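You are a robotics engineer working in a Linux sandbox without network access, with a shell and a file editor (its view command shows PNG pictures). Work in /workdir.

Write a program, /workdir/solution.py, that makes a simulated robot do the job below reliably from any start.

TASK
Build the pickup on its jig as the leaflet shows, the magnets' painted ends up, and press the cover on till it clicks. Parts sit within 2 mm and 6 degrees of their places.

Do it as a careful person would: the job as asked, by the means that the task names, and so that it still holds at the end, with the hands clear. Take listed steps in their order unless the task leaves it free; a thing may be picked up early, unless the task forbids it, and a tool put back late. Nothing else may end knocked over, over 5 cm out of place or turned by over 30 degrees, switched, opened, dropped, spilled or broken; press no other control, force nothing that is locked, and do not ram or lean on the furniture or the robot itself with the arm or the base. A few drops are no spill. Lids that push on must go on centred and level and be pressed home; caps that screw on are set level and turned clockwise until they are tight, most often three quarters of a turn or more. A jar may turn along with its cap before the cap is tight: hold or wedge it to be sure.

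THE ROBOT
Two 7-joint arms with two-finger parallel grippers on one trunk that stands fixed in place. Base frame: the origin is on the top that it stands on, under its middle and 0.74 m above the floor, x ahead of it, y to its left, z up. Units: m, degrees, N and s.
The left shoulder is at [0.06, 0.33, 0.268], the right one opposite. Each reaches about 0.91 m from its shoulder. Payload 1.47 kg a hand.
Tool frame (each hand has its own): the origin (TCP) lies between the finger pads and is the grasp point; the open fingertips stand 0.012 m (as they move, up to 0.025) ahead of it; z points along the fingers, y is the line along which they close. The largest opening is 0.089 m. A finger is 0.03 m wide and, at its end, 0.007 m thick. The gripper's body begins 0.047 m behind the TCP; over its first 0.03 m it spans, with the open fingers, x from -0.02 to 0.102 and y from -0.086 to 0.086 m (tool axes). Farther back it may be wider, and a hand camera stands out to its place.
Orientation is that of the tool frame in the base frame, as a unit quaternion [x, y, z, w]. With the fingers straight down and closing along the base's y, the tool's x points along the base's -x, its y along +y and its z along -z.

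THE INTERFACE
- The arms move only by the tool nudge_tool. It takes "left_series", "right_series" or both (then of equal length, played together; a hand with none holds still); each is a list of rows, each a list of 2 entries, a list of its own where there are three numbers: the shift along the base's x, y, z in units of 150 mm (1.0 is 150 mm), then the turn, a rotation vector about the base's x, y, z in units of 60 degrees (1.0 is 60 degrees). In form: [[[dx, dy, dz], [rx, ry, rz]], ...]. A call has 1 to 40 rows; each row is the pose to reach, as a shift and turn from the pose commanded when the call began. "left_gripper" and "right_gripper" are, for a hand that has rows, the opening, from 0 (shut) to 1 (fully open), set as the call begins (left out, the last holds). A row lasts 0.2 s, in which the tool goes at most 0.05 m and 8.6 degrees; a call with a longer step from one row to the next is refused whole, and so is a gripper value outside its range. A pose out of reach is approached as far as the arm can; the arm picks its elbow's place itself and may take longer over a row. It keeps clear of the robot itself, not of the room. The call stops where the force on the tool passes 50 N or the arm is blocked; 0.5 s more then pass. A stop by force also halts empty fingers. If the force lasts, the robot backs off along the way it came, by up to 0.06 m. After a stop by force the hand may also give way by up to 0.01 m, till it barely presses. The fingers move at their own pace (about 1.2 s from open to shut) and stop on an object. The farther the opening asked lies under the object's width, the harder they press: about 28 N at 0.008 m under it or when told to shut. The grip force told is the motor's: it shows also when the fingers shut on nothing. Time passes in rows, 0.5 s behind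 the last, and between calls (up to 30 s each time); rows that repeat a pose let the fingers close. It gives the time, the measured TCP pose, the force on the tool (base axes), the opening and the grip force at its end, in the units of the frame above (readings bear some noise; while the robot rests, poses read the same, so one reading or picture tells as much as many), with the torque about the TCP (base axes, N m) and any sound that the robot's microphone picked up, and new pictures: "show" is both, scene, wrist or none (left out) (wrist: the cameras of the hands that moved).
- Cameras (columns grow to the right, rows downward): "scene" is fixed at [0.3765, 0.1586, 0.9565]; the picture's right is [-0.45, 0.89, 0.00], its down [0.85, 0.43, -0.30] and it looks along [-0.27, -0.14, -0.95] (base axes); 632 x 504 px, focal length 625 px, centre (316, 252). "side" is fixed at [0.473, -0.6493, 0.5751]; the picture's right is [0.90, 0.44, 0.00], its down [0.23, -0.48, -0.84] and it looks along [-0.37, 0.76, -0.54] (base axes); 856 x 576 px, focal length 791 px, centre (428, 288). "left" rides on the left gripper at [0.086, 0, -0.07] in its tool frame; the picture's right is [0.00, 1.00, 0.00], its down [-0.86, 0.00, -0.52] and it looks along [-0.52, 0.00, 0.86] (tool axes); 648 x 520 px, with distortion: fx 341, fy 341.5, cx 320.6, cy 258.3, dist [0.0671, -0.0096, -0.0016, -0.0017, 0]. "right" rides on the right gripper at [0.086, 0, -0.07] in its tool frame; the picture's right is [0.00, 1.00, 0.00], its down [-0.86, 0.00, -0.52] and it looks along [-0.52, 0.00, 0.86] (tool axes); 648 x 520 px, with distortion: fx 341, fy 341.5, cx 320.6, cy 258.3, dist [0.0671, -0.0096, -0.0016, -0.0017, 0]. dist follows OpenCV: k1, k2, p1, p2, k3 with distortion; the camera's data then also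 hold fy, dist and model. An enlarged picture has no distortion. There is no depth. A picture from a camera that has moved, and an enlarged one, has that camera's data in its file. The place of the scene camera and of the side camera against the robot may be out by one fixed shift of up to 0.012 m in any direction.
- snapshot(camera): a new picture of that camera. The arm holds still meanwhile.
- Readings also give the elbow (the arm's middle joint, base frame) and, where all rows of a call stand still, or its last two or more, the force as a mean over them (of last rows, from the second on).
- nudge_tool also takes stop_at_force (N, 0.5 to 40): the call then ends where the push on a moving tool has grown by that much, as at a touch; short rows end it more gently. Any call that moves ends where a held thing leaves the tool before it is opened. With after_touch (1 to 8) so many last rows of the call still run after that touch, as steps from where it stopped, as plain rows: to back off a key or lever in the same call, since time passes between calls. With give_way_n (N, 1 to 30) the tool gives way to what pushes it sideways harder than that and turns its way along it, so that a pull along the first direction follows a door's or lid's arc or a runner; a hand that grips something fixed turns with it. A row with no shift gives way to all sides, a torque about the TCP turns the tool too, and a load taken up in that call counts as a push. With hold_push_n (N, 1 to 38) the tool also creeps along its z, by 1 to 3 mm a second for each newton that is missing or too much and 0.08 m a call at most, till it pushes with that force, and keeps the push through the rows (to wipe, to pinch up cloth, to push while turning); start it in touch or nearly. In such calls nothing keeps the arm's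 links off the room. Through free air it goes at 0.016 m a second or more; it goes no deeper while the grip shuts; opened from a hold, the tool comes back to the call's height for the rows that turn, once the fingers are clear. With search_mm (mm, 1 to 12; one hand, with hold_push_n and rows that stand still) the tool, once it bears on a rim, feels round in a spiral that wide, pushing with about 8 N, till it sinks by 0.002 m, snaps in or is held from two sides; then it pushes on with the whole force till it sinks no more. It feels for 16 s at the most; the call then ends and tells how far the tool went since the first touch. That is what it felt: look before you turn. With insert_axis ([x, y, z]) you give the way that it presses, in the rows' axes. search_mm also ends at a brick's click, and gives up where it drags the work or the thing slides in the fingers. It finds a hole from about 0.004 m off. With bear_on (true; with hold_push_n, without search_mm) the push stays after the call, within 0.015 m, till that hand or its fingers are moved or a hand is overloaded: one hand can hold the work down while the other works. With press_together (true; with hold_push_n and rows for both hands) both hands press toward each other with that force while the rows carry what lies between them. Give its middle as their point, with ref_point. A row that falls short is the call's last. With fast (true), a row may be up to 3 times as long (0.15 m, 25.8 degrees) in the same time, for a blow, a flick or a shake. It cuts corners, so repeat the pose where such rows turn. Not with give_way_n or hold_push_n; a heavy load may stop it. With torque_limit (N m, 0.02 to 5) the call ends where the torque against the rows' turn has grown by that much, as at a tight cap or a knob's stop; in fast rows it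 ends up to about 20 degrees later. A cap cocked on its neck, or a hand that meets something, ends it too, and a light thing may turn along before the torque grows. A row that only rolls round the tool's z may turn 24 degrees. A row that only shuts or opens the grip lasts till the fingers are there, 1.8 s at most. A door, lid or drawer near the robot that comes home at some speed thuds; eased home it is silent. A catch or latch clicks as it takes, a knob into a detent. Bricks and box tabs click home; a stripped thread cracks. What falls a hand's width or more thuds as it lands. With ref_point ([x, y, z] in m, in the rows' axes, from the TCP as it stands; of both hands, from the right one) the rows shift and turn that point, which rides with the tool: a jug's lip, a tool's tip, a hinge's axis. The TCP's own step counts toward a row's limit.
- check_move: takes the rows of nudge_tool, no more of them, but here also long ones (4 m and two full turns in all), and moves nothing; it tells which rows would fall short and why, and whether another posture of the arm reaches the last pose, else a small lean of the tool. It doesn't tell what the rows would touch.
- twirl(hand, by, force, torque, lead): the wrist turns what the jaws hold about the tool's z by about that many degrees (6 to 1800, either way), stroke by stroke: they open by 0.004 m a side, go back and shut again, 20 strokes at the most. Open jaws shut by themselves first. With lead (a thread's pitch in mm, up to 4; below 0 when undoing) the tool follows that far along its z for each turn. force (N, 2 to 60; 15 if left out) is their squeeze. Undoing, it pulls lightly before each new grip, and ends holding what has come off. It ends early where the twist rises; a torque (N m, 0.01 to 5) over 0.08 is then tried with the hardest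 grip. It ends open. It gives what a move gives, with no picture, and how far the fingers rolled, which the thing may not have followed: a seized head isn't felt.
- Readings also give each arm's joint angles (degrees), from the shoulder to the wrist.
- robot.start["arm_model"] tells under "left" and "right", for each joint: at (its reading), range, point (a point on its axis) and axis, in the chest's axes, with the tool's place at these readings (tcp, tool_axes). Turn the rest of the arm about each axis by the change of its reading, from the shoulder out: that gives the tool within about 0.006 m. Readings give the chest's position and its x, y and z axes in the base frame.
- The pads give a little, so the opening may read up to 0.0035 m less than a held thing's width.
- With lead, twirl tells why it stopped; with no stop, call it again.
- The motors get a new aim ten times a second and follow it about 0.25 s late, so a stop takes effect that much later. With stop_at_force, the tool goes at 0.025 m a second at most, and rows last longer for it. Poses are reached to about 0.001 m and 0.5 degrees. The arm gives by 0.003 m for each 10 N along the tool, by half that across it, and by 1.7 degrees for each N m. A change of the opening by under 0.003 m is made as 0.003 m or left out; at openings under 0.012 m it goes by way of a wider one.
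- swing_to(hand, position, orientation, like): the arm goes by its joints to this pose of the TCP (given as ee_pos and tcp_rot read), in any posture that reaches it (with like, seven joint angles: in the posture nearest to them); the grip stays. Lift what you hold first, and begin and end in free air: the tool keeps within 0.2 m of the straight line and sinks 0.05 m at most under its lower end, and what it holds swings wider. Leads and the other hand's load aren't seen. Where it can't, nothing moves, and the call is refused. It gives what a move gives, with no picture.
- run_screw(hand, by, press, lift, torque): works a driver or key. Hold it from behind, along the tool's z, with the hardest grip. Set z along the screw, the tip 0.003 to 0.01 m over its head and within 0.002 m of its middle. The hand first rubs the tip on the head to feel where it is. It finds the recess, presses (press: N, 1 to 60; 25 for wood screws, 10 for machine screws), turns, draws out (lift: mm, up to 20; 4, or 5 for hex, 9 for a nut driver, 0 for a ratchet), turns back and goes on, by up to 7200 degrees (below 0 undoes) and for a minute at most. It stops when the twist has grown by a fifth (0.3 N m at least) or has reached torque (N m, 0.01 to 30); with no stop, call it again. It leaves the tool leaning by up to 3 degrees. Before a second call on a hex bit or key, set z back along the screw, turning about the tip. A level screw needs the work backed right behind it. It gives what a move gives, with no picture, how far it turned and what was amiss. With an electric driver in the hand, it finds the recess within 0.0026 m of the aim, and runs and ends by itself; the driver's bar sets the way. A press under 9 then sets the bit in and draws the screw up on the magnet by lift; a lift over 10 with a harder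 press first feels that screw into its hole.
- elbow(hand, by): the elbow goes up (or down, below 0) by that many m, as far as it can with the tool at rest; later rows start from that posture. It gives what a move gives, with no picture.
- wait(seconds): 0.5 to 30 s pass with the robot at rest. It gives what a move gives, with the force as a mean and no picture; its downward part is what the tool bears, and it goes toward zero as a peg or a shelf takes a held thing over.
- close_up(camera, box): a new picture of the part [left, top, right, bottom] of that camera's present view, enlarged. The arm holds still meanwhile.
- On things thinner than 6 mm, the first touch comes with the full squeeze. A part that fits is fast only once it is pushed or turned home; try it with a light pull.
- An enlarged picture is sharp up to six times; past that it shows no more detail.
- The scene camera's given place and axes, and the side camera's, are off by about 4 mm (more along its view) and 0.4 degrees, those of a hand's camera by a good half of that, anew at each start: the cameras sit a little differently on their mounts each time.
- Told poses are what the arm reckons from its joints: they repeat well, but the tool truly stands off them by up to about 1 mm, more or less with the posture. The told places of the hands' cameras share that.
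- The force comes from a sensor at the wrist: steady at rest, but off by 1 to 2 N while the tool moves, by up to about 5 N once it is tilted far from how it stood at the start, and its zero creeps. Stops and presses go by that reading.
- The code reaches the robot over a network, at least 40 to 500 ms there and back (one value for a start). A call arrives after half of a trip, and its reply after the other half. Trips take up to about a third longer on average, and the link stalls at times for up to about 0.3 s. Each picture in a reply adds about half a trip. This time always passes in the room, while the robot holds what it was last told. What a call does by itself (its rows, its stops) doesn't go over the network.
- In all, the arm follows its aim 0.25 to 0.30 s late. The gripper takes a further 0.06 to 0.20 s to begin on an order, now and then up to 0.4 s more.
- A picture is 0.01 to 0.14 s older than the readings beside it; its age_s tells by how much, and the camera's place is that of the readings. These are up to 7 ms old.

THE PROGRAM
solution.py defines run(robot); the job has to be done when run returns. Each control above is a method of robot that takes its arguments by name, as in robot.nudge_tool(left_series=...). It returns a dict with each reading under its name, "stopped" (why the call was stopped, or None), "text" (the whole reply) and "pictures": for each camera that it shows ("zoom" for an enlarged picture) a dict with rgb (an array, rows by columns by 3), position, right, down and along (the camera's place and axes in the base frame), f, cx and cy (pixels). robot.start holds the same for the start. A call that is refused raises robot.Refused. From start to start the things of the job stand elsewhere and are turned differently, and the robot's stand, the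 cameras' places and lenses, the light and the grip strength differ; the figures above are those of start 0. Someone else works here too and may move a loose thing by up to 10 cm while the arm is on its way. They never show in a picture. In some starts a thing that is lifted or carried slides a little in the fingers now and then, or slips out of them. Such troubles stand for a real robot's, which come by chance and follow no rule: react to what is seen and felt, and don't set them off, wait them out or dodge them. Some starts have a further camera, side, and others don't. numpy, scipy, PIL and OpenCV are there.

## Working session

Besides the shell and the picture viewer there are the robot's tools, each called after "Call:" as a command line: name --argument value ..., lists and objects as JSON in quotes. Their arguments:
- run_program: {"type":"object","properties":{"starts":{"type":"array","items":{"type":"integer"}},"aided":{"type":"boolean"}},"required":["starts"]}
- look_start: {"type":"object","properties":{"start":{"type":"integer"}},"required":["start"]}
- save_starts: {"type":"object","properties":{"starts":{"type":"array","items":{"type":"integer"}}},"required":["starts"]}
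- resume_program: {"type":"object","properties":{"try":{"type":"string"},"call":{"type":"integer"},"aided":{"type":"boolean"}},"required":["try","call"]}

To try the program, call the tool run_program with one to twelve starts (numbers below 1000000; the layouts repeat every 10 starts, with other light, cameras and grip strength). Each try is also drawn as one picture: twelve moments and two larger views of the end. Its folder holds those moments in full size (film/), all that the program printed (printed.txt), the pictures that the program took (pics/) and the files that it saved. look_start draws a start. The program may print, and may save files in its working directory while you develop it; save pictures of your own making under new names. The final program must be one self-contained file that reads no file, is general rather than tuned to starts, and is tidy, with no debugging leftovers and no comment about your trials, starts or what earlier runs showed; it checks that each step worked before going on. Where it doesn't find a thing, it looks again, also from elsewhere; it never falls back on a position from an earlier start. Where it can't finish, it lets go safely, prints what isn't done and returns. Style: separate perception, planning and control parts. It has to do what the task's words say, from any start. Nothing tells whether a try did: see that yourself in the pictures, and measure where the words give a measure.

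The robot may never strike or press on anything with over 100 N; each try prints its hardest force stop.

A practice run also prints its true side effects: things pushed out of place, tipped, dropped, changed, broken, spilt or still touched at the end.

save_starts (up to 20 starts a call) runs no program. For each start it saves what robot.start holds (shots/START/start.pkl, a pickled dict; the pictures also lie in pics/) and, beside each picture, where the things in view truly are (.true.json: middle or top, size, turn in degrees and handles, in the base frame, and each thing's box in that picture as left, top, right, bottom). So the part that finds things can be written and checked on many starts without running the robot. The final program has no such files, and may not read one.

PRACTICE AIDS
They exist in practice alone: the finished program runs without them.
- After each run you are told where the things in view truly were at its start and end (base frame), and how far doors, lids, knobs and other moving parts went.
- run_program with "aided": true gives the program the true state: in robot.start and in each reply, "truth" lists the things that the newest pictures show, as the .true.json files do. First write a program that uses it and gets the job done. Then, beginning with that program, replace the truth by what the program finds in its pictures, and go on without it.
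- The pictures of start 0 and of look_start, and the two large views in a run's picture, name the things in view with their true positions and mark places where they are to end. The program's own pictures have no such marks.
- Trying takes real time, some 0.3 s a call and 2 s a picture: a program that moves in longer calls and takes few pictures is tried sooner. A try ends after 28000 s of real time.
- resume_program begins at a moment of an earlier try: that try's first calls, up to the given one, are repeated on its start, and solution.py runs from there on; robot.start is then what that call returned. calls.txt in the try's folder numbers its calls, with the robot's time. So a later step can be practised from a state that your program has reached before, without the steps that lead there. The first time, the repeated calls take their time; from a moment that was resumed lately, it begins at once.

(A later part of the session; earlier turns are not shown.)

```bash
cd /workdir && cat src/e_plan.py
```

```text
# ======================================================================================
# Planning: which hand takes a thing, how, in which posture and by which way
# ======================================================================================

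TRUNK = [Solid(circle(46), 0, 92), Solid(rectangle(186, 50, x=-22), 92, 112),
         Solid(circle(20), 0, 700, rigid((-15, 0, 110), spin("y", -14)))]
ARM_FEET = [Solid(circle(62, 60, y), 0, 12) for y in (-330, 330)]
# What the cameras don't look at stays out of bounds: the room beyond the bench, and the neighbours' places.
OUT_OF_BOUNDS = [Solid(rectangle(400, 3000, x=x), 0, 2000) for x in (-460, 810)]
OUT_OF_BOUNDS += [Solid(rectangle(3000, 800, y=y), 0, 300) for y in (-1060, 1060)]
OUT_OF_BOUNDS += [Solid(rectangle(3000, 400, y=y), 0, 2000) for y in (-1080, 1080)]
UNSEEN_ROWS = [Solid(rectangle(600, 3000, x=x), 0, 280) for x in (-400, 620)]  # where tall things may stand
PARKED = np.array([90.0, -30, 0, 40, 0, 110, 0])
AWKWARD_COST = 160.0  # above which a grasp is worth a closer look, or making room for
DETOUR_COST = 1000.0  # of a grasp that only serves to set a part down somewhere else
SWING_COST = 120.0  # of carrying a part high, by the joints, in place of straight and low
TRAVEL_FLOOR = 56.0  # no part of a hand that goes by the joints comes lower
LOW_FLOOR, SKIM = 17.0, 9.0  # a part that is carried low keeps so far over this height, and over all that is higher


def back_row(jig, leaflet):
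    """Whatever may stand along the back of the table, and wherever the leaflet may stand if it was not seen."""
    stand = LEAFLET.solids[0]
    unseen = [] if leaflet else [Solid(stand.outline, -400, 400, jig.pose @ rigid((0, 165, 0)) @ stand.pose)]
    return [Solid(rectangle(3000, 600, y=650), 0, 300, jig.pose)] + unseen


def is_tall(solid):
    return solid.high > 60


def other_hand(hand):
    return HANDS[1 - HANDS.index(hand)]


@cache
def finger_points(width, opening):
    """Points that fill the room that the fingertips take up as they close from an opening to a width."""
    across = np.linspace(width / 2, opening / 2 + 7, 4)
    blades = list(itertools.product(np.linspace(-15, 15, 11), across, (0, -6, -12, -19, -26)))
    bosses = list(itertools.product((-8, -3, 3, 8), [opening / 2 + 13], (-8, -14, -20, -26)))
    points = np.array(blades + bosses) + [0, 0, tip_reach(width)]
    return np.vstack([points, points * [1, -1, 1]])


def shortfall(value, wanted):
    return np.maximum(wanted - value, 0)


def spheres_apart(centres, radii, other_centres, other_radii):
    """The least gap between two sets of spheres, for each of a stack."""
    squares = ((centres ** 2).sum(2)[:, :, None] + (other_centres ** 2).sum(2)[:, None]
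               - 2 * centres @ other_centres.transpose(0, 2, 1))
    return (np.sqrt(np.maximum(squares, 0)) - radii[:, None] - other_radii).min((1, 2))


def between(start, goal, step):
    """Postures on the straight way from one to another."""
    return np.linspace(start, goal, int(np.abs(goal - start).max() / step) + 2)


def load_spheres(shape, grip, width):
    """Spheres, in the tool frame, that mark out a hand, its fingertips and the part between them."""
    tips = list(itertools.product((-15, 0, 15), (-width / 2 - 7, width / 2 + 7), tip_reach(width) - np.array([0, 15])))
    points = np.vstack([tips, carried(grip, shape.edges[::len(shape.edges) // 60 + 1, 0])])
    return np.vstack([hand_spheres(width), np.c_[points, np.zeros(len(points))]])


def bowed(start, goal, bow, long_way):
    """Tool poses on a bow from one pose to another, turning about the upright the short or the long way round."""
    turn, chord = goal[:3, :3] @ start[:3, :3].T, gap(start, goal)[:3]
    yaw = wrapped(2 * heading(Rotation.from_matrix(turn).as_quat()[[3, 2]]))
    tip = untwist(rigid(R=spin("z", -yaw) @ turn))
    yaw -= np.copysign(360, yaw) * long_way
    count = int(max(np.linalg.norm(chord) * (1 + 2 * abs(bow)) / 16, np.hypot(yaw, np.linalg.norm(tip)) / 6)) + 2
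    return np.array([rigid(start[:3, 3] + t * chord + 4 * t * (1 - t) * bow * np.cross(UP, chord),
                           spin("z", t * yaw) @ twist(t * tip)[:3, :3] @ start[:3, :3]) for t in np.linspace(0, 1, count)])


def skimming(way, load, room):
    """The poses of a way, each at the height at which a load just passes over what lies there."""
    centres, radii = np.array([carried(pose, load[:, :3]) for pose in way]), load[:, 3]
    floor = np.full(centres.shape[:2], LOW_FLOOR)
    for solid in room:
        heights = solid.corners[:, 2]
        if heights.max() > LOW_FLOOR and not is_tall(solid):
            over = solid.distance(centres * [1, 1, 0] + UP * heights.mean()) < radii + 12
            floor[over] = np.maximum(floor[over], heights.max())
    rises = (floor + SKIM + radii - centres[..., 2]).max(1)
    rises[[0, -1]] = np.maximum(rises[[0, -1]], 0)
    rows = np.arange(len(way))
    levels = (way[:, 2, 3] + rises - 8 * np.maximum(np.abs(rows - rows[:, None]) - 1, 0)).max(1)
    return [raised(pose, level - pose[2, 3]) for pose, level in zip(way, levels)]


def restings(thing):
    """Ways of setting a thing on the table at its place: the pose to let it go in, the pose it settles in, and a cost.

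    A long part that has fallen over is turned so far that it falls upright.
    """
    def lowered(pose):
        return raised(pose, -Thing(thing.shape, pose).corners[:, 2].min())

    level = flat(*thing.middle[:2], 0, heading(thing.pose[:3, 0]))
    if not thing.lies:
        return [(level, level, 0)]
    turned = [level @ flat(0, 0, 0, turn) for turn in range(0, 360, 45)]
    if not thing.roll:
        return [(pose, pose, 0) for pose in (lowered(pose @ inverse(level) @ thing.pose) for pose in turned)]
    tips = [(rigid(R=spin("x", -roll)), roll) for roll in (28, 38)]
    if thing.roll == 180:
        tips = [(rigid((44 * end, 0, 0), spin("y", end * pitch)) @ rigid((-44 * end, 0, 0)), pitch - 40) for end in (1, -1) for pitch in (66, 74)]
    return [(lowered(thing.pose), lowered(thing.pose), 200)] + [(lowered(pose @ tip), pose, cost) for pose in turned for tip, cost in tips]


def free_shifts(thing, room):
    """Short level shifts that take a thing away from, or at least along, what is beside it."""
    points = thing.edges[:, 0]
    walls = [solid for solid in room + TRUNK + ARM_FEET if solid.corners[:, 2].max() > points[:, 2].min() + 3]
    return [shift for shift in (34 * level_direction(heading(thing.pose[:3, 1]) + turn) for turn in range(0, 360, 18))
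            if all(wall.distance(points + share * shift).min() > min(wall.distance(points).min(), 0) - 3
                   for wall in walls for share in (0.3, 0.6, 0.9))]


@dataclass(eq=False)
class Option:
    """A pose in which a hand could do a piece of work, and the shift that takes it clear of the work."""
    hand: str
    tool: np.ndarray
    cost: float
    jaws: tuple = (40.0, 40.0)  # the openings between which the fingers move there
    way_out: tuple = (0, 0, 0)
    thing: Thing = None
    grasp: Grasp = None
    hover: np.ndarray = None  # the pose above it at which the hand is free to travel
    posture: np.ndarray = None  # the arm's, while it hovers
    way: list = None  # the poses by which a part is carried there straight and low
    stroke: np.ndarray = None  # the shift by which the fingertips push a part along from there

    @property
    def close(self):
        return shifted(self.tool, self.way_out)


def viewpoints(centre, distance, yaws, mounts, slant=0.0):
    """Options for looking at a point past the fingers, best at some slant from straight above."""
    options = []
    for hand, yaw, lean in itertools.product(HANDS, yaws, (-16, -34, 2, -48, 14)):
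        R = fingers_down(yaw, lean)
        eye = centre - distance * R @ spin("y", -16) @ UP
        options.append(Option(hand, rigid(eye - R @ mounts[hand][:3, 3], R), 1.5 * abs(abs(lean + 16) - slant)))
    return options


class Planner:
    """Ranks poses and postures by their distance from the robot itself, its limits and the room, and finds ways."""

    def __init__(self, start):
        self.arms = {hand: Arm(start, hand) for hand in HANDS}
        self.columns = np.vstack([arm.column for arm in self.arms.values()])
        self.chance = np.random.default_rng(0)
        self.shunned = []  # options that came to nothing
        self.refused = {hand: [] for hand in HANDS}  # postures by or to which the robot would not go

    def keep_off(self, centres, radii):
        """How far each of a stack of sets of spheres is from the arms' columns."""
        return spheres_apart(centres, radii, self.columns[None, :, :3], self.columns[:, 3])

    def slanted(self, tool, shift, opening):
        """A shift upwards, slanted in the plane of the pads as far as the hand needs to get past the columns."""
        guard, across = guard_spheres(opening), tool[:3, 1]
        nearest = min(self.arms.values(), key=lambda arm: np.linalg.norm(arm.shoulder - tool[:3, 3]))
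        outward = unit((tool[:3, 3] - nearest.shoulder) * [1, 1, 0])
        for slant in np.linspace(0, 0.6, 7):
            way = shift + slant * np.linalg.norm(shift) * (outward - across * (across @ outward))
            keep_off = self.keep_off(carried(tool, guard[:, :3]) + np.linspace(0, way, 8)[:, None], guard[:, 3])
            if keep_off.min() > min(keep_off[0] - 0.5, 8):
                break
        return way

    def hovering(self, tool, opening):
        """The pose above a tool pose at which the hand is free to travel."""
        spheres = np.vstack([hand_spheres(40.0), LOAD_SPHERE])
        rise = max(TRAVEL_FLOOR + 10 - (carried(tool, spheres[:, :3])[:, 2] - spheres[:, 3]).min(), 0)
        return shifted(tool, self.slanted(tool, UP * rise, opening))

    def hand_cost(self, tool, jaws, room):
        """The cost of a tool pose's nearness to things; infinite if the hand would touch one."""
        tips, spheres = carried(tool, finger_points(*jaws)), hand_spheres(jaws[1])
        centres, radii = carried(tool, spheres[:, :3]), spheres[:, 3]
        guard = guard_spheres(jaws[1])
        keep_off = self.keep_off(carried(tool, guard[None, :, :3]), guard[:, 3])[0]
        if keep_off < 1.5 or tips[:, 2].min() < 0.2:
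            return np.inf
        finger_room, hand_room = 99.0, (centres[:, 2] - radii).min()
        for solid in room + TRUNK:
            distance = solid.distance(tool[:3, 3])
            if distance < 70:
                finger_room = min(finger_room, solid.distance(tips).min())
            if distance < 200:
                hand_room = min(hand_room, (solid.distance(centres) - radii).min())
            if finger_room < 0.2 or hand_room < 0:
                return np.inf
        return 1.5 * shortfall(finger_room, 5) ** 2 + 2 * shortfall(hand_room, 15) + 0.6 * shortfall(keep_off, 13) ** 2

    def robot_room(self, hand, centres, radii, link, idle):
        """How near each of a stack of arms comes to itself, to the other arm in the posture idle, and to the trunk."""
        own = np.min([spheres_apart(centres[:, link == k], radii[link == k], centres[:, link <= k - 3], radii[link <= k - 3])
                      for k in (5, 6, 7)], 0)
        centres, radii = centres[:, link >= 3], radii[link >= 3]
        other = spheres_apart(centres, radii, *self.arms[other_hand(hand)].spheres(idle, 40.0)[:2])
        trunk = np.min([(solid.distance(centres) - radii).min(1) for solid in TRUNK], 0)
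        return np.column_stack([own, other, trunk])

    def posture_costs(self, hand, postures, opening, room):
        arm = self.arms[hand]
        centres, radii, link = arm.spheres(postures, opening)
        robot = self.robot_room(hand, centres, radii, link, PARKED).min(1)
        centres, radii = centres[:, (link >= 2) & (link < 7)], radii[(link >= 2) & (link < 7)]
        lowest = (centres[..., 2] - radii).min(1)
        clear = np.min([lowest] + [(solid.distance(centres) - radii).min(1) - 16 * is_tall(solid)
                                   for solid in room if solid.high > lowest.min() - 50], 0)
        margin, shoulder, elbow, wrist = arm.margin(postures), postures[:, 1], postures[:, 3], np.abs(postures[:, 5])
        costs = (0.03 * shortfall(robot, 50) ** 2 + 0.04 * shortfall(clear, 50) ** 2 + 0.1 * shortfall(margin, 25) ** 2
                 + 0.05 * shortfall(shoulder, -70) ** 2 + 0.05 * shortfall(elbow, 65) ** 2 + 0.05 * shortfall(wrist, 25) ** 2
                 + 0.04 * np.abs(postures[:, [2, 4]]).sum(1))
        return np.where((robot > 3) & (clear > 8) & (margin > 3) & (elbow > 32), costs, np.inf)

    def ranked(self, options, now, room):
        """Yields the options that the robot can take up, each with a posture, the cheaper ones first.

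        now: the present posture of each arm; a long way from there counts against an option.
        """
        order, unknown = itertools.count(), 16  # what is put on an option's cost till its posture is known
        queue = [(option.cost + unknown, next(order), False, option) for option in options]
        heapq.heapify(queue)
        while queue:
            _, _, is_clear, option = heapq.heappop(queue)
            if option.posture is not None:
                yield from filter(None, [self.confirmed(option, room)])
            elif not is_clear:
                cost = option.cost + self.hand_cost(option.tool, option.jaws, room) + 40 * self.failures_like(option)
                if np.isfinite(cost):
                    heapq.heappush(queue, (cost + unknown, next(order), True, replace(option, cost=cost)))
            else:
                for cost, posture in self.best_postures(option, now[option.hand], room):
                    heapq.heappush(queue, (cost, next(order), True, replace(option, cost=cost, posture=posture)))

    def confirmed(self, option, room):
        """An option with the pose and the posture in which the arm hovers above it; None if it can't go down from there."""
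        opening = option.jaws[1]
        if option.thing and option.thing.corners[:, 2].min() < 3:
            option = replace(option, way_out=self.slanted(option.tool, option.thing.way_out, opening))
        hover = self.hovering(option.close, opening)
        postures = [self.arms[option.hand].follow(option.posture, pose) for pose in (option.tool, hover)]
        if any(posture is None for posture in postures):
            return None
        cost = (sum(self.hand_cost(pose, option.jaws, room) for pose in [option.tool, *np.linspace(option.close, hover, 4)])
                + self.posture_costs(option.hand, np.array(postures), opening, room).sum())
        return replace(option, hover=hover, posture=postures[1]) if np.isfinite(cost) else None

    def failures_like(self, option):
        gaps = [gap(failed.tool, option.tool) for failed in self.shunned if failed.hand == option.hand]
        return sum(np.linalg.norm(way[:3]) < 25 and np.linalg.norm(way[3:]) < 20 for way in gaps)

    def refusals_near(self, hand, postures):
        return sum((np.abs(postures - refused).max(1) < 12 for refused in self.refused[hand]), np.zeros(len(postures)))

    def best_postures(self, option, now, room):
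        """Yields (cost, posture) for a few unlike postures that reach an option's pose."""
        postures = self.arms[option.hand].postures(option.tool, 6.0)
        if len(postures):
            way = np.abs(postures - now)
            costs = option.cost + 0.015 * way.sum(1) + 0.1 * shortfall(150, way[:, 0]) + 12 * (way.max(1) > 35)
            costs += self.posture_costs(option.hand, postures, option.jaws[1], room) + 30 * self.refusals_near(option.hand, postures)
            costs += sum(80 * (np.abs(postures - failed.posture).max(1) < 30) for failed in self.shunned if failed.hand == option.hand)
            for _ in range(3):
                best = costs.argmin()
                if np.isfinite(costs[best]):
                    yield costs[best], postures[best]
                costs[np.abs(postures - postures[best]).max(1) < 40] = np.inf

    def carrying(self, start, posture, options, load, room, ceiling=DETOUR_COST):
        """The cheapest of some options to which a hand can carry its load straight and low, with that way; or None."""
        options = [replace(option, cost=option.cost + self.hand_cost(option.tool, option.jaws, room) + 40 * self.failures_like(option)
                           + 0.05 * np.linalg.norm(gap(start, option.tool)[3:])) for option in options]
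        best = Option(None, None, ceiling)
        for option in sorted(options, key=lambda option: option.cost)[:8]:
            for bow, long_way in ((0, False), (0.15, False), (-0.15, False), (0, True), (0.35, False), (-0.35, False)):
                cost = option.cost + 80 * abs(bow) + 25 * long_way
                if cost + 15 < best.cost:
                    way = skimming(bowed(start, option.close, bow, long_way), load, room)
                    cost += self.way_cost(option, posture, way, room)
                    best = replace(option, cost=cost, way=way) if cost < best.cost else best
        return best if best.way else None

    def way_cost(self, option, posture, way, room):
        """The cost of the postures that an arm drifts through on a way to an option; infinite if it can't follow."""
        postures = []
        for pose in way[:-1:2] + [way[-1], option.tool]:
            posture = self.arms[option.hand].follow(posture, pose)
            if posture is None:
                return np.inf
            postures.append(posture)
        leeway = self.leeway(option.hand, np.array(postures), option.jaws[1], room, PARKED)[:, :-1]
        costs = self.posture_costs(option.hand, np.array(postures), option.jaws[1], room)
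        cost = costs[-1] + 0.3 * costs.max() + 8 * shortfall(self.arms[option.hand].margin(np.array(postures)).min(), 10)
        return cost if (leeway >= np.minimum(leeway[[0, -1]].min(0) - 2, 15)).all() else np.inf

    def elbow_room(self, points, solids):
        """How far some points are from some solids, and from where the robot's own parts hinder a hand."""
        return min(self.keep_off(points[None], np.full(len(points), 70.0))[0], *(solid.distance(points).min() - 80 for solid in TRUNK),
                   *(solid.distance(points).min() for solid in solids))

    def resting_places(self, pick, grip, room):
        """Yields options for setting a held thing down: where it was, and on the bare table near there."""
        def option(release, rest, cost):
            tool, jaws = raised(release, 1) @ inverse(grip), (pick.jaws[0], max(pick.jaws[1], 50 * (pick.thing.roll == 180)))
            return Option(pick.hand, tool, cost, jaws, 22 * (-tool[:3, 2] if pick.thing.roll else UP), rest)

        yield option(pick.thing.pose, pick.thing, 400)
        for (release, rest, cost), distance, direction in itertools.product(restings(pick.thing), (30, 60, 90), range(0, 360, 30)):
            shift = distance * level_direction(direction)
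            rest = Thing(pick.thing.shape, shifted(rest, shift))
            free = self.elbow_room(rest.corners, room)
            if free > 3:
                if rest.lies:
                    tool, wanted = next(rest.grasps())
                    cost += min(self.hand_cost(tool, wanted.jaws, room), 100)
                yield option(shifted(release, shift), rest, cost + distance / 5 + 3 * shortfall(free, 30))

    def pushes(self, thing, shift, ground, room):
        """Yields options for setting the shut fingertips down behind a thing, in order to push it along by a shift."""
        ahead, points, shut = unit(shift), thing.edges[:, 0], (0.0, 0.0)
        rear = (points @ ahead)[np.abs((points - thing.middle) @ np.cross(UP, ahead)) < 16].min()
        floor = floor_under(thing.middle + ahead * (rear - 10 - thing.middle @ ahead), ground)
        if floor > points[:, 2].min() + 3:
            return
        spots = [(0, offset) for offset in (0, -10, 10)] + [(lean, 15 * np.sign(lean)) for lean in (-15, 15, -30, 30, -42, 42)]
        for turn, (lean, offset) in itertools.product((0, 90, 180, 270), spots):
            tool = grasp(np.r_[thing.middle[:2], floor + 1.5], 0.0, fingers_down(heading(ahead) + turn, lean), offset).tool
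            tips = carried(tool, finger_points(*shut))
            tool = shifted(tool, ahead * (rear - 5 - (tips @ ahead)[tips[:, 2] < points[:, 2].max() + 4].max()))
            cost = abs(offset) + leaning_cost(lean) + self.hand_cost(shifted(tool, shift), shut, room)
            yield from (Option(hand, tool, cost, shut, UP * 22, stroke=shift) for hand in HANDS if np.isfinite(cost))

    def leeway(self, hand, postures, opening, room, idle):
        """For each posture: the room to the robot's own parts, to each tall thing, and to the floor of travel."""
        centres, radii, link = self.arms[hand].spheres(postures, opening, loaded=True)
        moving, guard = link >= 2, guard_spheres(opening)
        return np.column_stack([self.robot_room(hand, centres, radii, link, idle),
                                self.keep_off(self.arms[hand].on_tool(postures, guard[:, :3]), guard[:, 3]),
                                *[(solid.distance(centres[:, moving]) - radii[moving]).min(1) for solid in filter(is_tall, room)],
                                (centres[:, moving, 2] - radii[moving]).min(1) - TRAVEL_FLOOR])

    def route(self, hand, start, goal, opening, room, idle, berth):
        """Postures that lead from one to another by straight joint moves with a wide berth, or None."""
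        ends = self.leeway(hand, np.array([start, goal]), opening, room, idle).min(0)
        wanted = np.minimum(ends - 2, berth * np.r_[25, 100, 35, np.full(len(ends) - 4, 25), 0])

        def clear_share(a, b):
            postures = between(a, b, 2.5)
            clear = (self.leeway(hand, postures, opening, room, idle) >= wanted).all(1)
            for refused in self.refused[hand]:
                clear &= np.abs(postures - refused).max(1) >= min(15, 0.7 * np.abs([start, goal] - refused).max(1).min())
            return 1.0 if clear.all() else max(clear.argmin() - 1, 0) / len(clear)

        path = [start, goal] if clear_share(start, goal) == 1 else self.explore(hand, start, goal, clear_share)
        if path is None:
            return None
        route = [start]
        while len(path) > 1:
            farthest = next(k for k in range(len(path) - 1, 0, -1) if k == 1 or clear_share(path[0], path[k]) == 1)
            route.append(path[farthest])
            path = path[farthest:]
        return [leg for a, b in zip(route, route[1:]) for leg in self.legs(hand, a, b)]

    def explore(self, hand, start, goal, clear_share):
        """Grows a tree of clear moves from either end until the two meet."""
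        limits = self.arms[hand].limits + [8, -8]
        trees = [[[start]], [[goal]]]

        def grow(tree, towards):
            branch = min(tree, key=lambda path: np.abs(path[-1] - towards)[:6].sum())
            share = clear_share(branch[-1], towards)
            tree.append(branch + [branch[-1] + share * (towards - branch[-1])])
            return tree[-1], share == 1

        for turn in range(300):
            centre = start + self.chance.random() * (goal - start)
            sample = np.clip(centre + self.chance.normal(0, 20 + turn / 4, 7), *limits.T)
            ours, _ = grow(trees[turn % 2], sample)
            theirs, met = grow(trees[1 - turn % 2], ours[-1])
            if met:
                return (ours + theirs[-2::-1])[::-1 if turn % 2 else 1]
        return None

    def legs(self, hand, start, goal):
        """A joint move cut into pieces, in each of which the tool keeps near a straight line."""
        for count in range(1, 9):
            postures = np.linspace(start, goal, 2 * count + 1)
            points = self.arms[hand].frames(postures)[1][:, 7]
            bulge = np.linalg.norm(points[1::2] - (points[:-1:2] + points[2::2]) / 2, axis=1)
            if bulge.max() < 60 and np.abs(goal - start)[:6].max() < 90 * count:
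                break
        return list(postures[2::2])
```

```bash
cd /workdir && cat src/g_job.py
```

```text
# ======================================================================================
# The job
# ======================================================================================

@dataclass
class Hold:
    """A part in a hand."""
    pick: Option
    grip: np.ndarray  # the part's pose in the tool frame
    failures: int = 0


class Job:
    STATIONS = [(180, y, 480) for y in (-260, 0, 260, -500, 500)] + [(-100, y, 480) for y in (-150, 150)]
    STATIONS += [(x, y, 330) for x in (100, 280) for y in (-330, -110, 110, 330)]
    ATTEMPTS = 14

    def __init__(self, robot):
        self.hands, self.planner, self.bench = Hands(robot), Planner(robot.start), Bench()
        self.eyes = Eyes(self.hands)
        self.behind = UNSEEN_ROWS
        self.hold = None
        self.astray = False  # whether a part has got away since the table was looked over
        self.rack_slid = False
        self.setting = None  # where a hand last went to set the present part in

    def run(self):
        try:
            for hand in HANDS:
                tool = self.hands.tool(hand)
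                self.hands.move(hand, raised(tool, max(380 - tool[2, 3], 0)))
            for step in STEPS:
                self.build(step)
        except (Trouble, Impasse) as trouble:
            print(f"Stopped: {trouble}. Not done: {', '.join(step.name for step in STEPS if step not in self.bench.built)}.")
        for tidy in [self.set_aside] + [lambda hand=hand: self.park(hand) for hand in HANDS]:
            try:
                tidy()
            except Trouble as trouble:
                print(f"While clearing away: {trouble}")

    def build(self, step):
        """Takes a step's part, sets it in and sees it home, going on from wherever a trouble leaves things."""
        clicks = self.hands.clicks
        for _ in range(self.ATTEMPTS):
            try:
                if self.hold and self.hold.failures >= 2:
                    self.set_aside()
                if self.hold or not (self.setting and self.is_home(step, clicks)):
                    if not self.hold:
                        self.pick(step)
                    self.place(step)
                    if not self.is_home(step, clicks):
                        raise Trouble("it is not in its place")
            except Trouble as trouble:
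                print(f"{step.name}: {trouble}")
                if self.hold and self.still_holds():
                    self.hold.failures += 1
                elif self.hold:
                    self.hold, self.astray = None, True
            else:
                self.bench.built.append(step)
                self.planner.shunned, self.setting = [], None
                return
        raise Impasse(f"gave up on the {step.name}")

    # ---------------------------------------------------------------------- getting about

    def room(self, *without):
        return self.bench.solids(*without) + self.behind + OUT_OF_BOUNDS

    def ranked(self, options, *without):
        return self.planner.ranked(options, self.hands.postures(), self.room(*without))

    def rise(self, hand):
        hover = self.planner.hovering(self.hands.aims[hand], self.hands.opening(hand))
        if hover[2, 3] > self.hands.aims[hand][2, 3] + 3:
            self.hands.move(hand, hover)

    def swing_round(self, hand, goal):
        """Takes an arm to a posture, by another way if the robot refuses one."""
        hands = self.hands
        self.rise(hand)
        for berth in (1.0, 1.0, 1.6, 0.5, 2.4, 1.0, 1.6, 0.5):
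            task = hand, hands.posture(hand), goal, hands.opening(hand), self.room(), hands.posture(other_hand(hand))
            route = self.planner.route(*task, berth) or self.planner.route(*task, berth / 2)
            if route and all(self.swing(hand, posture) for posture in route):
                return
            if not route or self.planner.refusals_near(hand, goal[None])[0] > 1:
                break
        self.planner.refused[hand].append(goal)
        raise Refusal(f"no clear way for the {hand} arm")

    def swing(self, hand, posture):
        """One leg of a route; tells whether the arm came to the posture."""
        try:
            self.hands.swing(hand, self.planner.arms[hand].tool(posture), posture)
        except Refusal:
            self.planner.refused[hand].append((self.hands.posture(hand) + posture) / 2)
            return False
        arrived = np.abs(self.hands.posture(hand) - posture).max() < 20
        self.planner.refused[hand] += [] if arrived else [posture]
        return arrived

    def park(self, hand):
        if np.abs(self.hands.posture(hand) - PARKED).max() > 20:
            self.swing_round(hand, PARKED)

    def is_at(self, option):
        """Whether a short straight move takes the hand to an option's pose."""
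        posture, way = self.hands.posture(option.hand), gap(self.hands.tool(option.hand), option.hover)
        return np.abs(posture - option.posture).max() < 25 and np.linalg.norm(way[:2]) < 25 and np.linalg.norm(way[3:]) < 20

    def go_above(self, option):
        self.park(other_hand(option.hand))
        if not self.is_at(option):
            self.swing_round(option.hand, option.posture)
        if not (self.hold and self.hold.pick.hand == option.hand):
            self.eyes.true_up(option.hand)

    def go_above_best(self, options):
        """Takes a hand over the best of some options to which there is a way; gives that option, or None."""
        for option in itertools.islice(self.ranked(options), 4):
            with contextlib.suppress(Refusal):
                self.go_above(option)
                return option
        return None

    def hover(self, option, opening=None):
        self.go_above(option)
        self.rise(option.hand)
        self.hands.move(option.hand, option.hover, opening)

    def poise(self, options):
        """Brings the fingertips close over the best of some spots to press on; gives that option and the pose to command."""
        option = self.go_above_best(options)
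        if not option:
            raise Trouble("no hand can get at it")
        self.planner.shunned.append(option)
        self.hands.move(option.hand, option.close, option.jaws[0])
        return option, self.hands.line_up(option.hand, option.tool, [UP * 20, UP * 18])

    # ---------------------------------------------------------------------- looking

    def look_down_at(self, x, y, length, width, distance=480):
        centre = np.array([x, y, 0.0])
        option = self.go_above_best(viewpoints(centre, distance, (0, 180), self.eyes.mounts))
        return option and self.eyes.view(option.hand, centre + np.c_[rectangle(length, width), np.zeros(4)])

    def survey(self, *shapes):
        """Looks over the table; farther afield, and then from nearer by, as long as one of some shapes is missing."""
        bench, views = self.bench, []
        for count, (x, y, distance) in enumerate(self.STATIONS):
            views += filter(None, [self.look_down_at(x, y, 0.77 * distance, 0.96 * distance, distance)])
            if count < 2:
                continue
            for view in views:
                bench.search(FIXTURES, view)
            if bench.all(JIG) and self.behind is UNSEEN_ROWS:
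                self.look_behind_jig()
            for view in views:
                bench.search(PARTS, view)
            while views:
                bench.review(views.pop())
            if bench.knows(*shapes):
                self.astray = False
                return
        raise Impasse(f"the {next(shape.name for shape in shapes if not bench.knows(shape))} is nowhere to be seen")

    def look_behind_jig(self):
        jig = self.bench.one(JIG).pose
        view = self.look_down_at(*carried(jig, (0, 220, 0))[:2], 260, 600)
        leaflet = view and find_leaflet(view, jig)
        if leaflet and leaflet.support > 0.45:
            self.bench.swap([], [leaflet])
        self.behind = back_row(self.bench.one(JIG), self.bench.one(LEAFLET))

    # ---------------------------------------------------------------------- picking

    def placings(self, step, hand, grasp, grip):
        seat, way_out = raised(self.bench.seated(step).pose, step.caught), UP * (self.bench.clear_lift(step) - step.caught)
        return [Option(hand, seat @ flat(0, 0, 0, turn) @ inverse(grip), 0.0, grasp.jaws, way_out) for turn in step.shape.turns]

    def takings(self, thing):
        return self.ranked([Option(hand, tool, g.cost, g.jaws, thing.way_out, thing, g)
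                            for tool, g in thing.grasps() for hand in HANDS], thing)

    def plan_pick(self, step, things):
        """The cheapest way of taking one of some things and setting it in; failing that, of taking one at all."""
        best, by_joints, worth_while = None, {}, np.inf
        for option in itertools.islice(heapq.merge(*map(self.takings, things), key=lambda option: option.cost), 150):
            if option.cost > worth_while:
                break
            key, grip = (option.hand, option.grasp), inverse(option.grasp.tool)
            placings = self.placings(step, *key, grip)
            if key not in by_joints:
                by_joints[key] = next(self.ranked(placings, option.thing), None)
            cost = by_joints[key].cost + SWING_COST if by_joints[key] else DETOUR_COST
            if by_joints[key] and option.cost + by_joints[key].cost < worth_while:
                load, room = load_spheres(step.shape, grip, option.grasp.width), self.room(option.thing)
                low = self.planner.carrying(option.close, option.posture, placings, load, room, min(cost, worth_while - option.cost + 15))
                cost, worth_while = low.cost if low else cost, worth_while - 2
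            if not best or option.cost + cost < best.cost:
                best = replace(option, cost=option.cost + cost)
                worth_while = min(worth_while, best.cost - 15)
        return best

    def follow_up(self, option, thing):
        """The same option for its thing as newly seen, if that still serves."""
        if thing.lies != option.thing.lies:
            return None
        tool = min((tool for tool, g in thing.grasps() if g is option.grasp),
                   key=lambda tool: np.linalg.norm(gap(tool, option.tool)[3:]))
        again = replace(option, tool=tool, thing=thing, way_out=thing.way_out)
        return self.planner.confirmed(again, self.room(thing)) if self.is_at(again) else None

    def look_closer(self, things):
        for thing in things:
            if option := self.go_above_best(viewpoints(thing.middle, 230, range(0, 360, 30), self.eyes.mounts)):
                self.bench.review(self.eyes.view_round(option.hand, thing.middle, 100))

    def close_in(self, option):
        """Brings a hand close over a thing, looking ever more closely; gives the option anew, or None if it is off."""
        bench, eyes = self.bench, self.eyes
        self.hover(option, option.jaws[1])
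        wide = eyes.view_round(option.hand, option.thing.middle, 100)
        bench.review(wide)
        thing = bench.nearest(option.thing.shape, option.thing.middle, 20)
        option = thing and self.follow_up(option, thing)
        if not option:
            return None
        self.hands.move(option.hand, option.hover)
        self.hands.move(option.hand, option.close)
        measured = bench.measure(thing, [eyes.view_round(option.hand, thing.middle, 52), wide])
        bench.swap([thing], [measured] if measured else [])
        return measured and self.follow_up(option, measured)

    def make_room(self, step):
        """Slides the rack, once, a little away from a part that is hard to take beside it; tells whether it did."""
        rack, shift = self.bench.room_for(step, TRUNK + ARM_FEET)
        option = rack and not self.rack_slid and next(self.takings(rack), None)
        option = option and self.close_in(option)
        if not option:
            return False
        self.seize(option)
        self.rack_slid = self.astray = True
        try:
            self.hands.feel_towards(option.hand, shifted(self.hands.aims[option.hand], shift), 6)
        finally:
            self.bench.swap([], [replace(option.thing, pose=self.hands.tool(option.hand) @ self.hold.grip)])
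            self.let_go(option)
        return True

    def plan_pushes(self, thing):
        """Yields options for pushing a thing, which cost the more the harder it will be to take it afterwards."""
        room = self.room()
        for shift in free_shifts(thing, room):
            pushes = list(self.planner.pushes(thing, shift, self.bench.ground(), room))
            costs = (taking.cost + 150 * strokes for strokes in (1, 2, 3) if pushes
                     for taking in self.takings(replace(thing, pose=shifted(thing.pose, 0.8 * strokes * shift))))
            cost = next(costs, DETOUR_COST)
            yield from (replace(push, cost=push.cost + cost) for push in pushes)

    def push_out(self, thing):
        """Pushes a thing with the shut fingertips to where it is easier to take."""
        self.bench.swap([thing], [])
        option, aim = self.poise(list(self.plan_pushes(thing)))
        self.hands.feel_towards(option.hand, raised(aim, -5), 3)
        self.hands.sweep(option.hand, option.stroke, 4)
        self.hands.move(option.hand, shifted(self.hands.aims[option.hand], 30 * UP - 0.1 * option.stroke), step=10.0)

    def approach(self, step):
        """Chooses how to take a step's part and brings the hand close over it."""
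        bench, shape = self.bench, step.shape
        for _ in range(3):
            if self.astray or not bench.knows(JIG, shape):
                self.survey(JIG, shape)
            option = self.plan_pick(step, bench.candidates(step))
            if not option or option.cost > AWKWARD_COST:
                self.look_closer(bench.candidates(step))
                option = self.plan_pick(step, bench.candidates(step)) or self.plan_pick(step, bench.all(shape))
            if (not option or option.cost > AWKWARD_COST) and self.make_room(step):
                continue
            if not option:
                self.astray = True
                for thing in bench.candidates(step)[:1]:
                    self.push_out(thing)
                raise Trouble("there was no way of taking it where it lay")
            self.planner.shunned.append(option)
            if option := self.close_in(option):
                return option
            self.planner.shunned.pop()
        raise Trouble("it could not be made out well enough to take it")

    def pick(self, step):
        option = self.approach(step)
        self.seize(option)
        self.hands.move(option.hand, option.close, step=8.0)

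    def seize(self, option):
        """Brings the open fingers down round a thing and closes them."""
        hands, hand = self.hands, option.hand
        aim = hands.line_up(hand, option.tool, [0.85 * option.way_out])
        hands.feel_towards(hand, raised(aim, -option.grasp.sink), 4)
        if gap(option.tool, hands.tool(hand))[:3] @ unit(option.way_out) > 2:
            raise Trouble("the fingers met something on their way down")
        self.hold = Hold(option, inverse(option.grasp.tool))
        hands.set_opening(hand, 0)
        if not self.still_holds():
            width = hands.opening(hand)
            self.let_go(option)
            raise Trouble(f"the fingers closed to {width:.1f} mm")
        self.hold.grip[[0, 2], 3] += carried(inverse(hands.tool(hand)), option.tool[:3, 3])[[0, 2]]
        self.bench.swap([option.thing], [])

    def still_holds(self):
        width = self.hold.pick.grasp.width
        return abs(self.hands.opening(self.hold.pick.hand) - width) < max(1.2, 0.03 * width)

    def let_go(self, option):
        """Opens the fingers and draws them out."""
        self.hold, hand, opening = None, option.hand, option.jaws[1]
        self.hands.set_opening(hand, opening)
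        tool = self.hands.aims[hand]
        self.hands.move(hand, shifted(tool, self.planner.slanted(tool, 24 * unit(option.way_out), opening)), step=10.0)

    def carry(self, options):
        """Takes the held part over the best of some places, straight and low if the arm can; gives that option."""
        hands, pick = self.hands, self.hold.pick
        load = load_spheres(pick.thing.shape, self.hold.grip, pick.grasp.width)
        for _ in range(5):
            low = self.planner.carrying(hands.aims[pick.hand], hands.posture(pick.hand), options, load, self.room())
            if not low:
                break
            if hands.can_follow(pick.hand, low.way + [raised(low.tool, -4)]):
                hands.glide(pick.hand, low.way)
                return replace(low, hover=self.planner.hovering(low.close, low.jaws[1]), posture=hands.posture(pick.hand))
            options = [option for option in options if option.tool is not low.tool]
        if option := self.go_above_best(options):
            self.hover(option)
        return option

    def set_aside(self):
        """Sets a held part down, if it can where it is easier to take."""
        if not self.hold:
            return
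        pick, grip = self.hold.pick, self.hold.grip
        option = self.carry(list(self.planner.resting_places(pick, grip, self.room())))
        if not option:
            self.hover(option := pick)
        self.hands.feel_towards(pick.hand, raised(self.hands.line_up(pick.hand, option.tool, [option.way_out]), -5), 4)
        self.bench.swap([], [option.thing])
        self.setting = None
        self.let_go(option)

    # ---------------------------------------------------------------------- placing

    def view_assembly(self, hand, step, surely=True):
        """Looks at the assembly; gives the view and the jig's pose in it."""
        bench = self.bench
        part = Thing(step.shape, self.hands.tool(hand) @ self.hold.grip) if self.hold else bench.seated(step)
        base = bench.seated(STEPS[1]) if step.shape in MAGNETS and surely else bench.one(JIG)
        view = self.eyes.view(hand, np.vstack([base.corners, part.corners]))
        pose = bench.sight_assembly(view, self.hold and part, surely)
        if pose is None:
            raise Trouble("the jig is not where it was")
        return view, pose

    def seating(self, step, seat):
        """The tool pose that puts the held part on a seat with the least turn."""
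        tool = self.hands.tool(self.hold.pick.hand)
        return min((seat @ flat(0, 0, 0, turn) @ inverse(self.hold.grip) for turn in step.shape.turns),
                   key=lambda pose: np.linalg.norm(gap(tool, pose)[3:]))

    def sight_held(self, step):
        """Measures the assembly and the held part in one picture; gives the tool pose that seats the part."""
        hand = self.hold.pick.hand
        (view, jig_pose), tool = self.view_assembly(hand, step), self.hands.tool(hand)
        held = find_held(step.shape, tool, self.hold.grip, view)
        if held.support < 0.4 or not self.still_holds():
            raise Trouble("it can't be made out between the fingers")
        self.hold.grip = inverse(tool) @ held.pose
        seat = jig_pose @ step.seat
        if step.shape in MAGNETS:
            seat = slid(seat, carried(seat, UP * step.mouth), view.eye, step.seat[2, 3] + step.mouth)
        return self.seating(step, seat)

    def aim(self, step):
        """Holds the part just over the assembly till the pictures agree on where it has to go."""
        goal = self.seating(step, self.bench.seated(step).pose)
        for _ in range(3):
            self.hands.move(self.hold.pick.hand, raised(goal, self.bench.clear_lift(step)))
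            goal, before = self.sight_held(step), goal
            way = gap(before, goal)
            if np.linalg.norm(way[:3]) < 2.5 and np.linalg.norm(way[3:]) < 2:
                break
        return goal

    def place(self, step):
        hand = self.hold.pick.hand
        if not self.bench.knows(JIG):
            self.survey(JIG)
        option = self.carry(self.placings(step, hand, self.hold.pick.grasp, self.hold.grip))
        if not option:
            self.set_aside()
            raise Trouble("it had to be set down for another grasp")
        self.planner.shunned.append(option)
        self.setting = option
        self.view_assembly(hand, step, surely=False)
        for search in (False, True, True):
            lift = self.insert(step, self.aim(step), search)
            if not self.still_holds():
                raise Trouble("it left the fingers")
            if lift < step.caught + 1:
                self.planner.shunned.pop()
                return self.let_go(option)
            self.hands.move(hand, raised(self.hands.aims[hand], 6))
        raise Trouble(f"it stays {lift:.1f} mm above its seat")

    def insert(self, step, goal, search):
        """Lowers the held part on to its pins or into its hole by touch; gives the lift at which it stays."""
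        hands, hand = self.hands, self.hold.pick.hand
        aim = hands.line_up(hand, goal, [UP * (step.mouth + 6), UP * (step.mouth + 4)], self.hold.grip)
        hands.feel_towards(hand, raised(aim, step.aim), 8 if step.shape is COVER else 4)
        lift = gap(goal, hands.tool(hand))[2]
        if lift < step.caught + 1:
            return lift
        if search or lift < step.mouth - 2:
            hands.feel_for_hole(hand, 6, 3)
            if step.shape in MAGNETS:
                return gap(goal, hands.tool(hand))[2]
            way = gap(self.sight_held(step), hands.tool(hand))
            return way[2] if np.linalg.norm(way[:2]) < 4 and np.linalg.norm(way[3:]) < 4 else step.mouth
        if step.shape in MAGNETS:
            # It stands on the bobbin's top, which tells how far it sticks out of the fingers.
            tool = hands.tool(hand)
            pose, eye = tool @ self.hold.grip, (tool @ self.eyes.mounts[hand])[:3, 3]
            self.hold.grip = inverse(tool) @ slid(pose, pose[:3, 3], eye, pose[2, 3] + step.mouth - lift)
        return lift

    def views_of_seat(self, step):
        """Yields slanting views of a step's seat: from where the hand let go, from higher up, and from other sides."""
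        if self.is_at(self.setting):
            yield self.view_assembly(self.setting.hand, step)
            self.hover(self.setting, 40)
            yield self.view_assembly(self.setting.hand, step, surely=False)
        for yaws in (range(0, 180, 30), range(180, 360, 30)):
            if option := self.go_above_best(viewpoints(self.bench.seated(step).middle, 200, yaws, self.eyes.mounts, 30)):
                self.hover(option, 40)
                yield self.view_assembly(option.hand, step, surely=False)

    def seen_lift(self, step):
        """How far a part is seen to stand above its seat; infinite if it is not seen there."""
        lifts = (self.bench.lift_of(step, *sighting) for sighting in self.views_of_seat(step))
        return next((lift for lift in lifts if lift is not None and -2.5 < lift < step.caught + 2), np.inf)

    def is_home(self, step, clicks):
        """Whether a part that was let go sits in its place, after a press on it where that is needed."""
        if not self.bench.knows(JIG):
            self.survey(JIG)
        lift = self.seen_lift(step)
        if step.shape is COVER and np.isfinite(lift):
            lift = self.press(step, (26, 32, 38), lambda: self.hands.clicks > clicks)
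        elif 2.5 < lift < np.inf:
            felt = self.press(step, (6,))
            lift = felt if np.isfinite(self.seen_lift(step)) else np.inf
        self.astray |= abs(lift) > 2.5
        return abs(lift) <= 2.5

    def press(self, step, forces, done=lambda: False):
        """Presses a part down with the fingertips, ever harder till it is done; gives the lift at which it stays."""
        hands, seat = self.hands, raised(self.bench.seated(step).pose, 1)
        option, aim = self.poise([Option(hand, seat @ touch.tool, touch.cost, (touch.width, touch.width), UP * 22)
                                  for touch in touches(step.shape) for hand in HANDS])
        hand = option.hand
        for force in forces:
            hands.feel_towards(hand, raised(aim, -8 - force / 2), force)
            lift = gap(option.tool, hands.tool(hand))[2] + 1
            hands.move(hand, raised(aim, lift + 4), step=10.0)
            if done():
                break
        hands.move(hand, raised(aim, 24), step=10.0)
        return lift


def run(robot):
    Job(robot).run()
```

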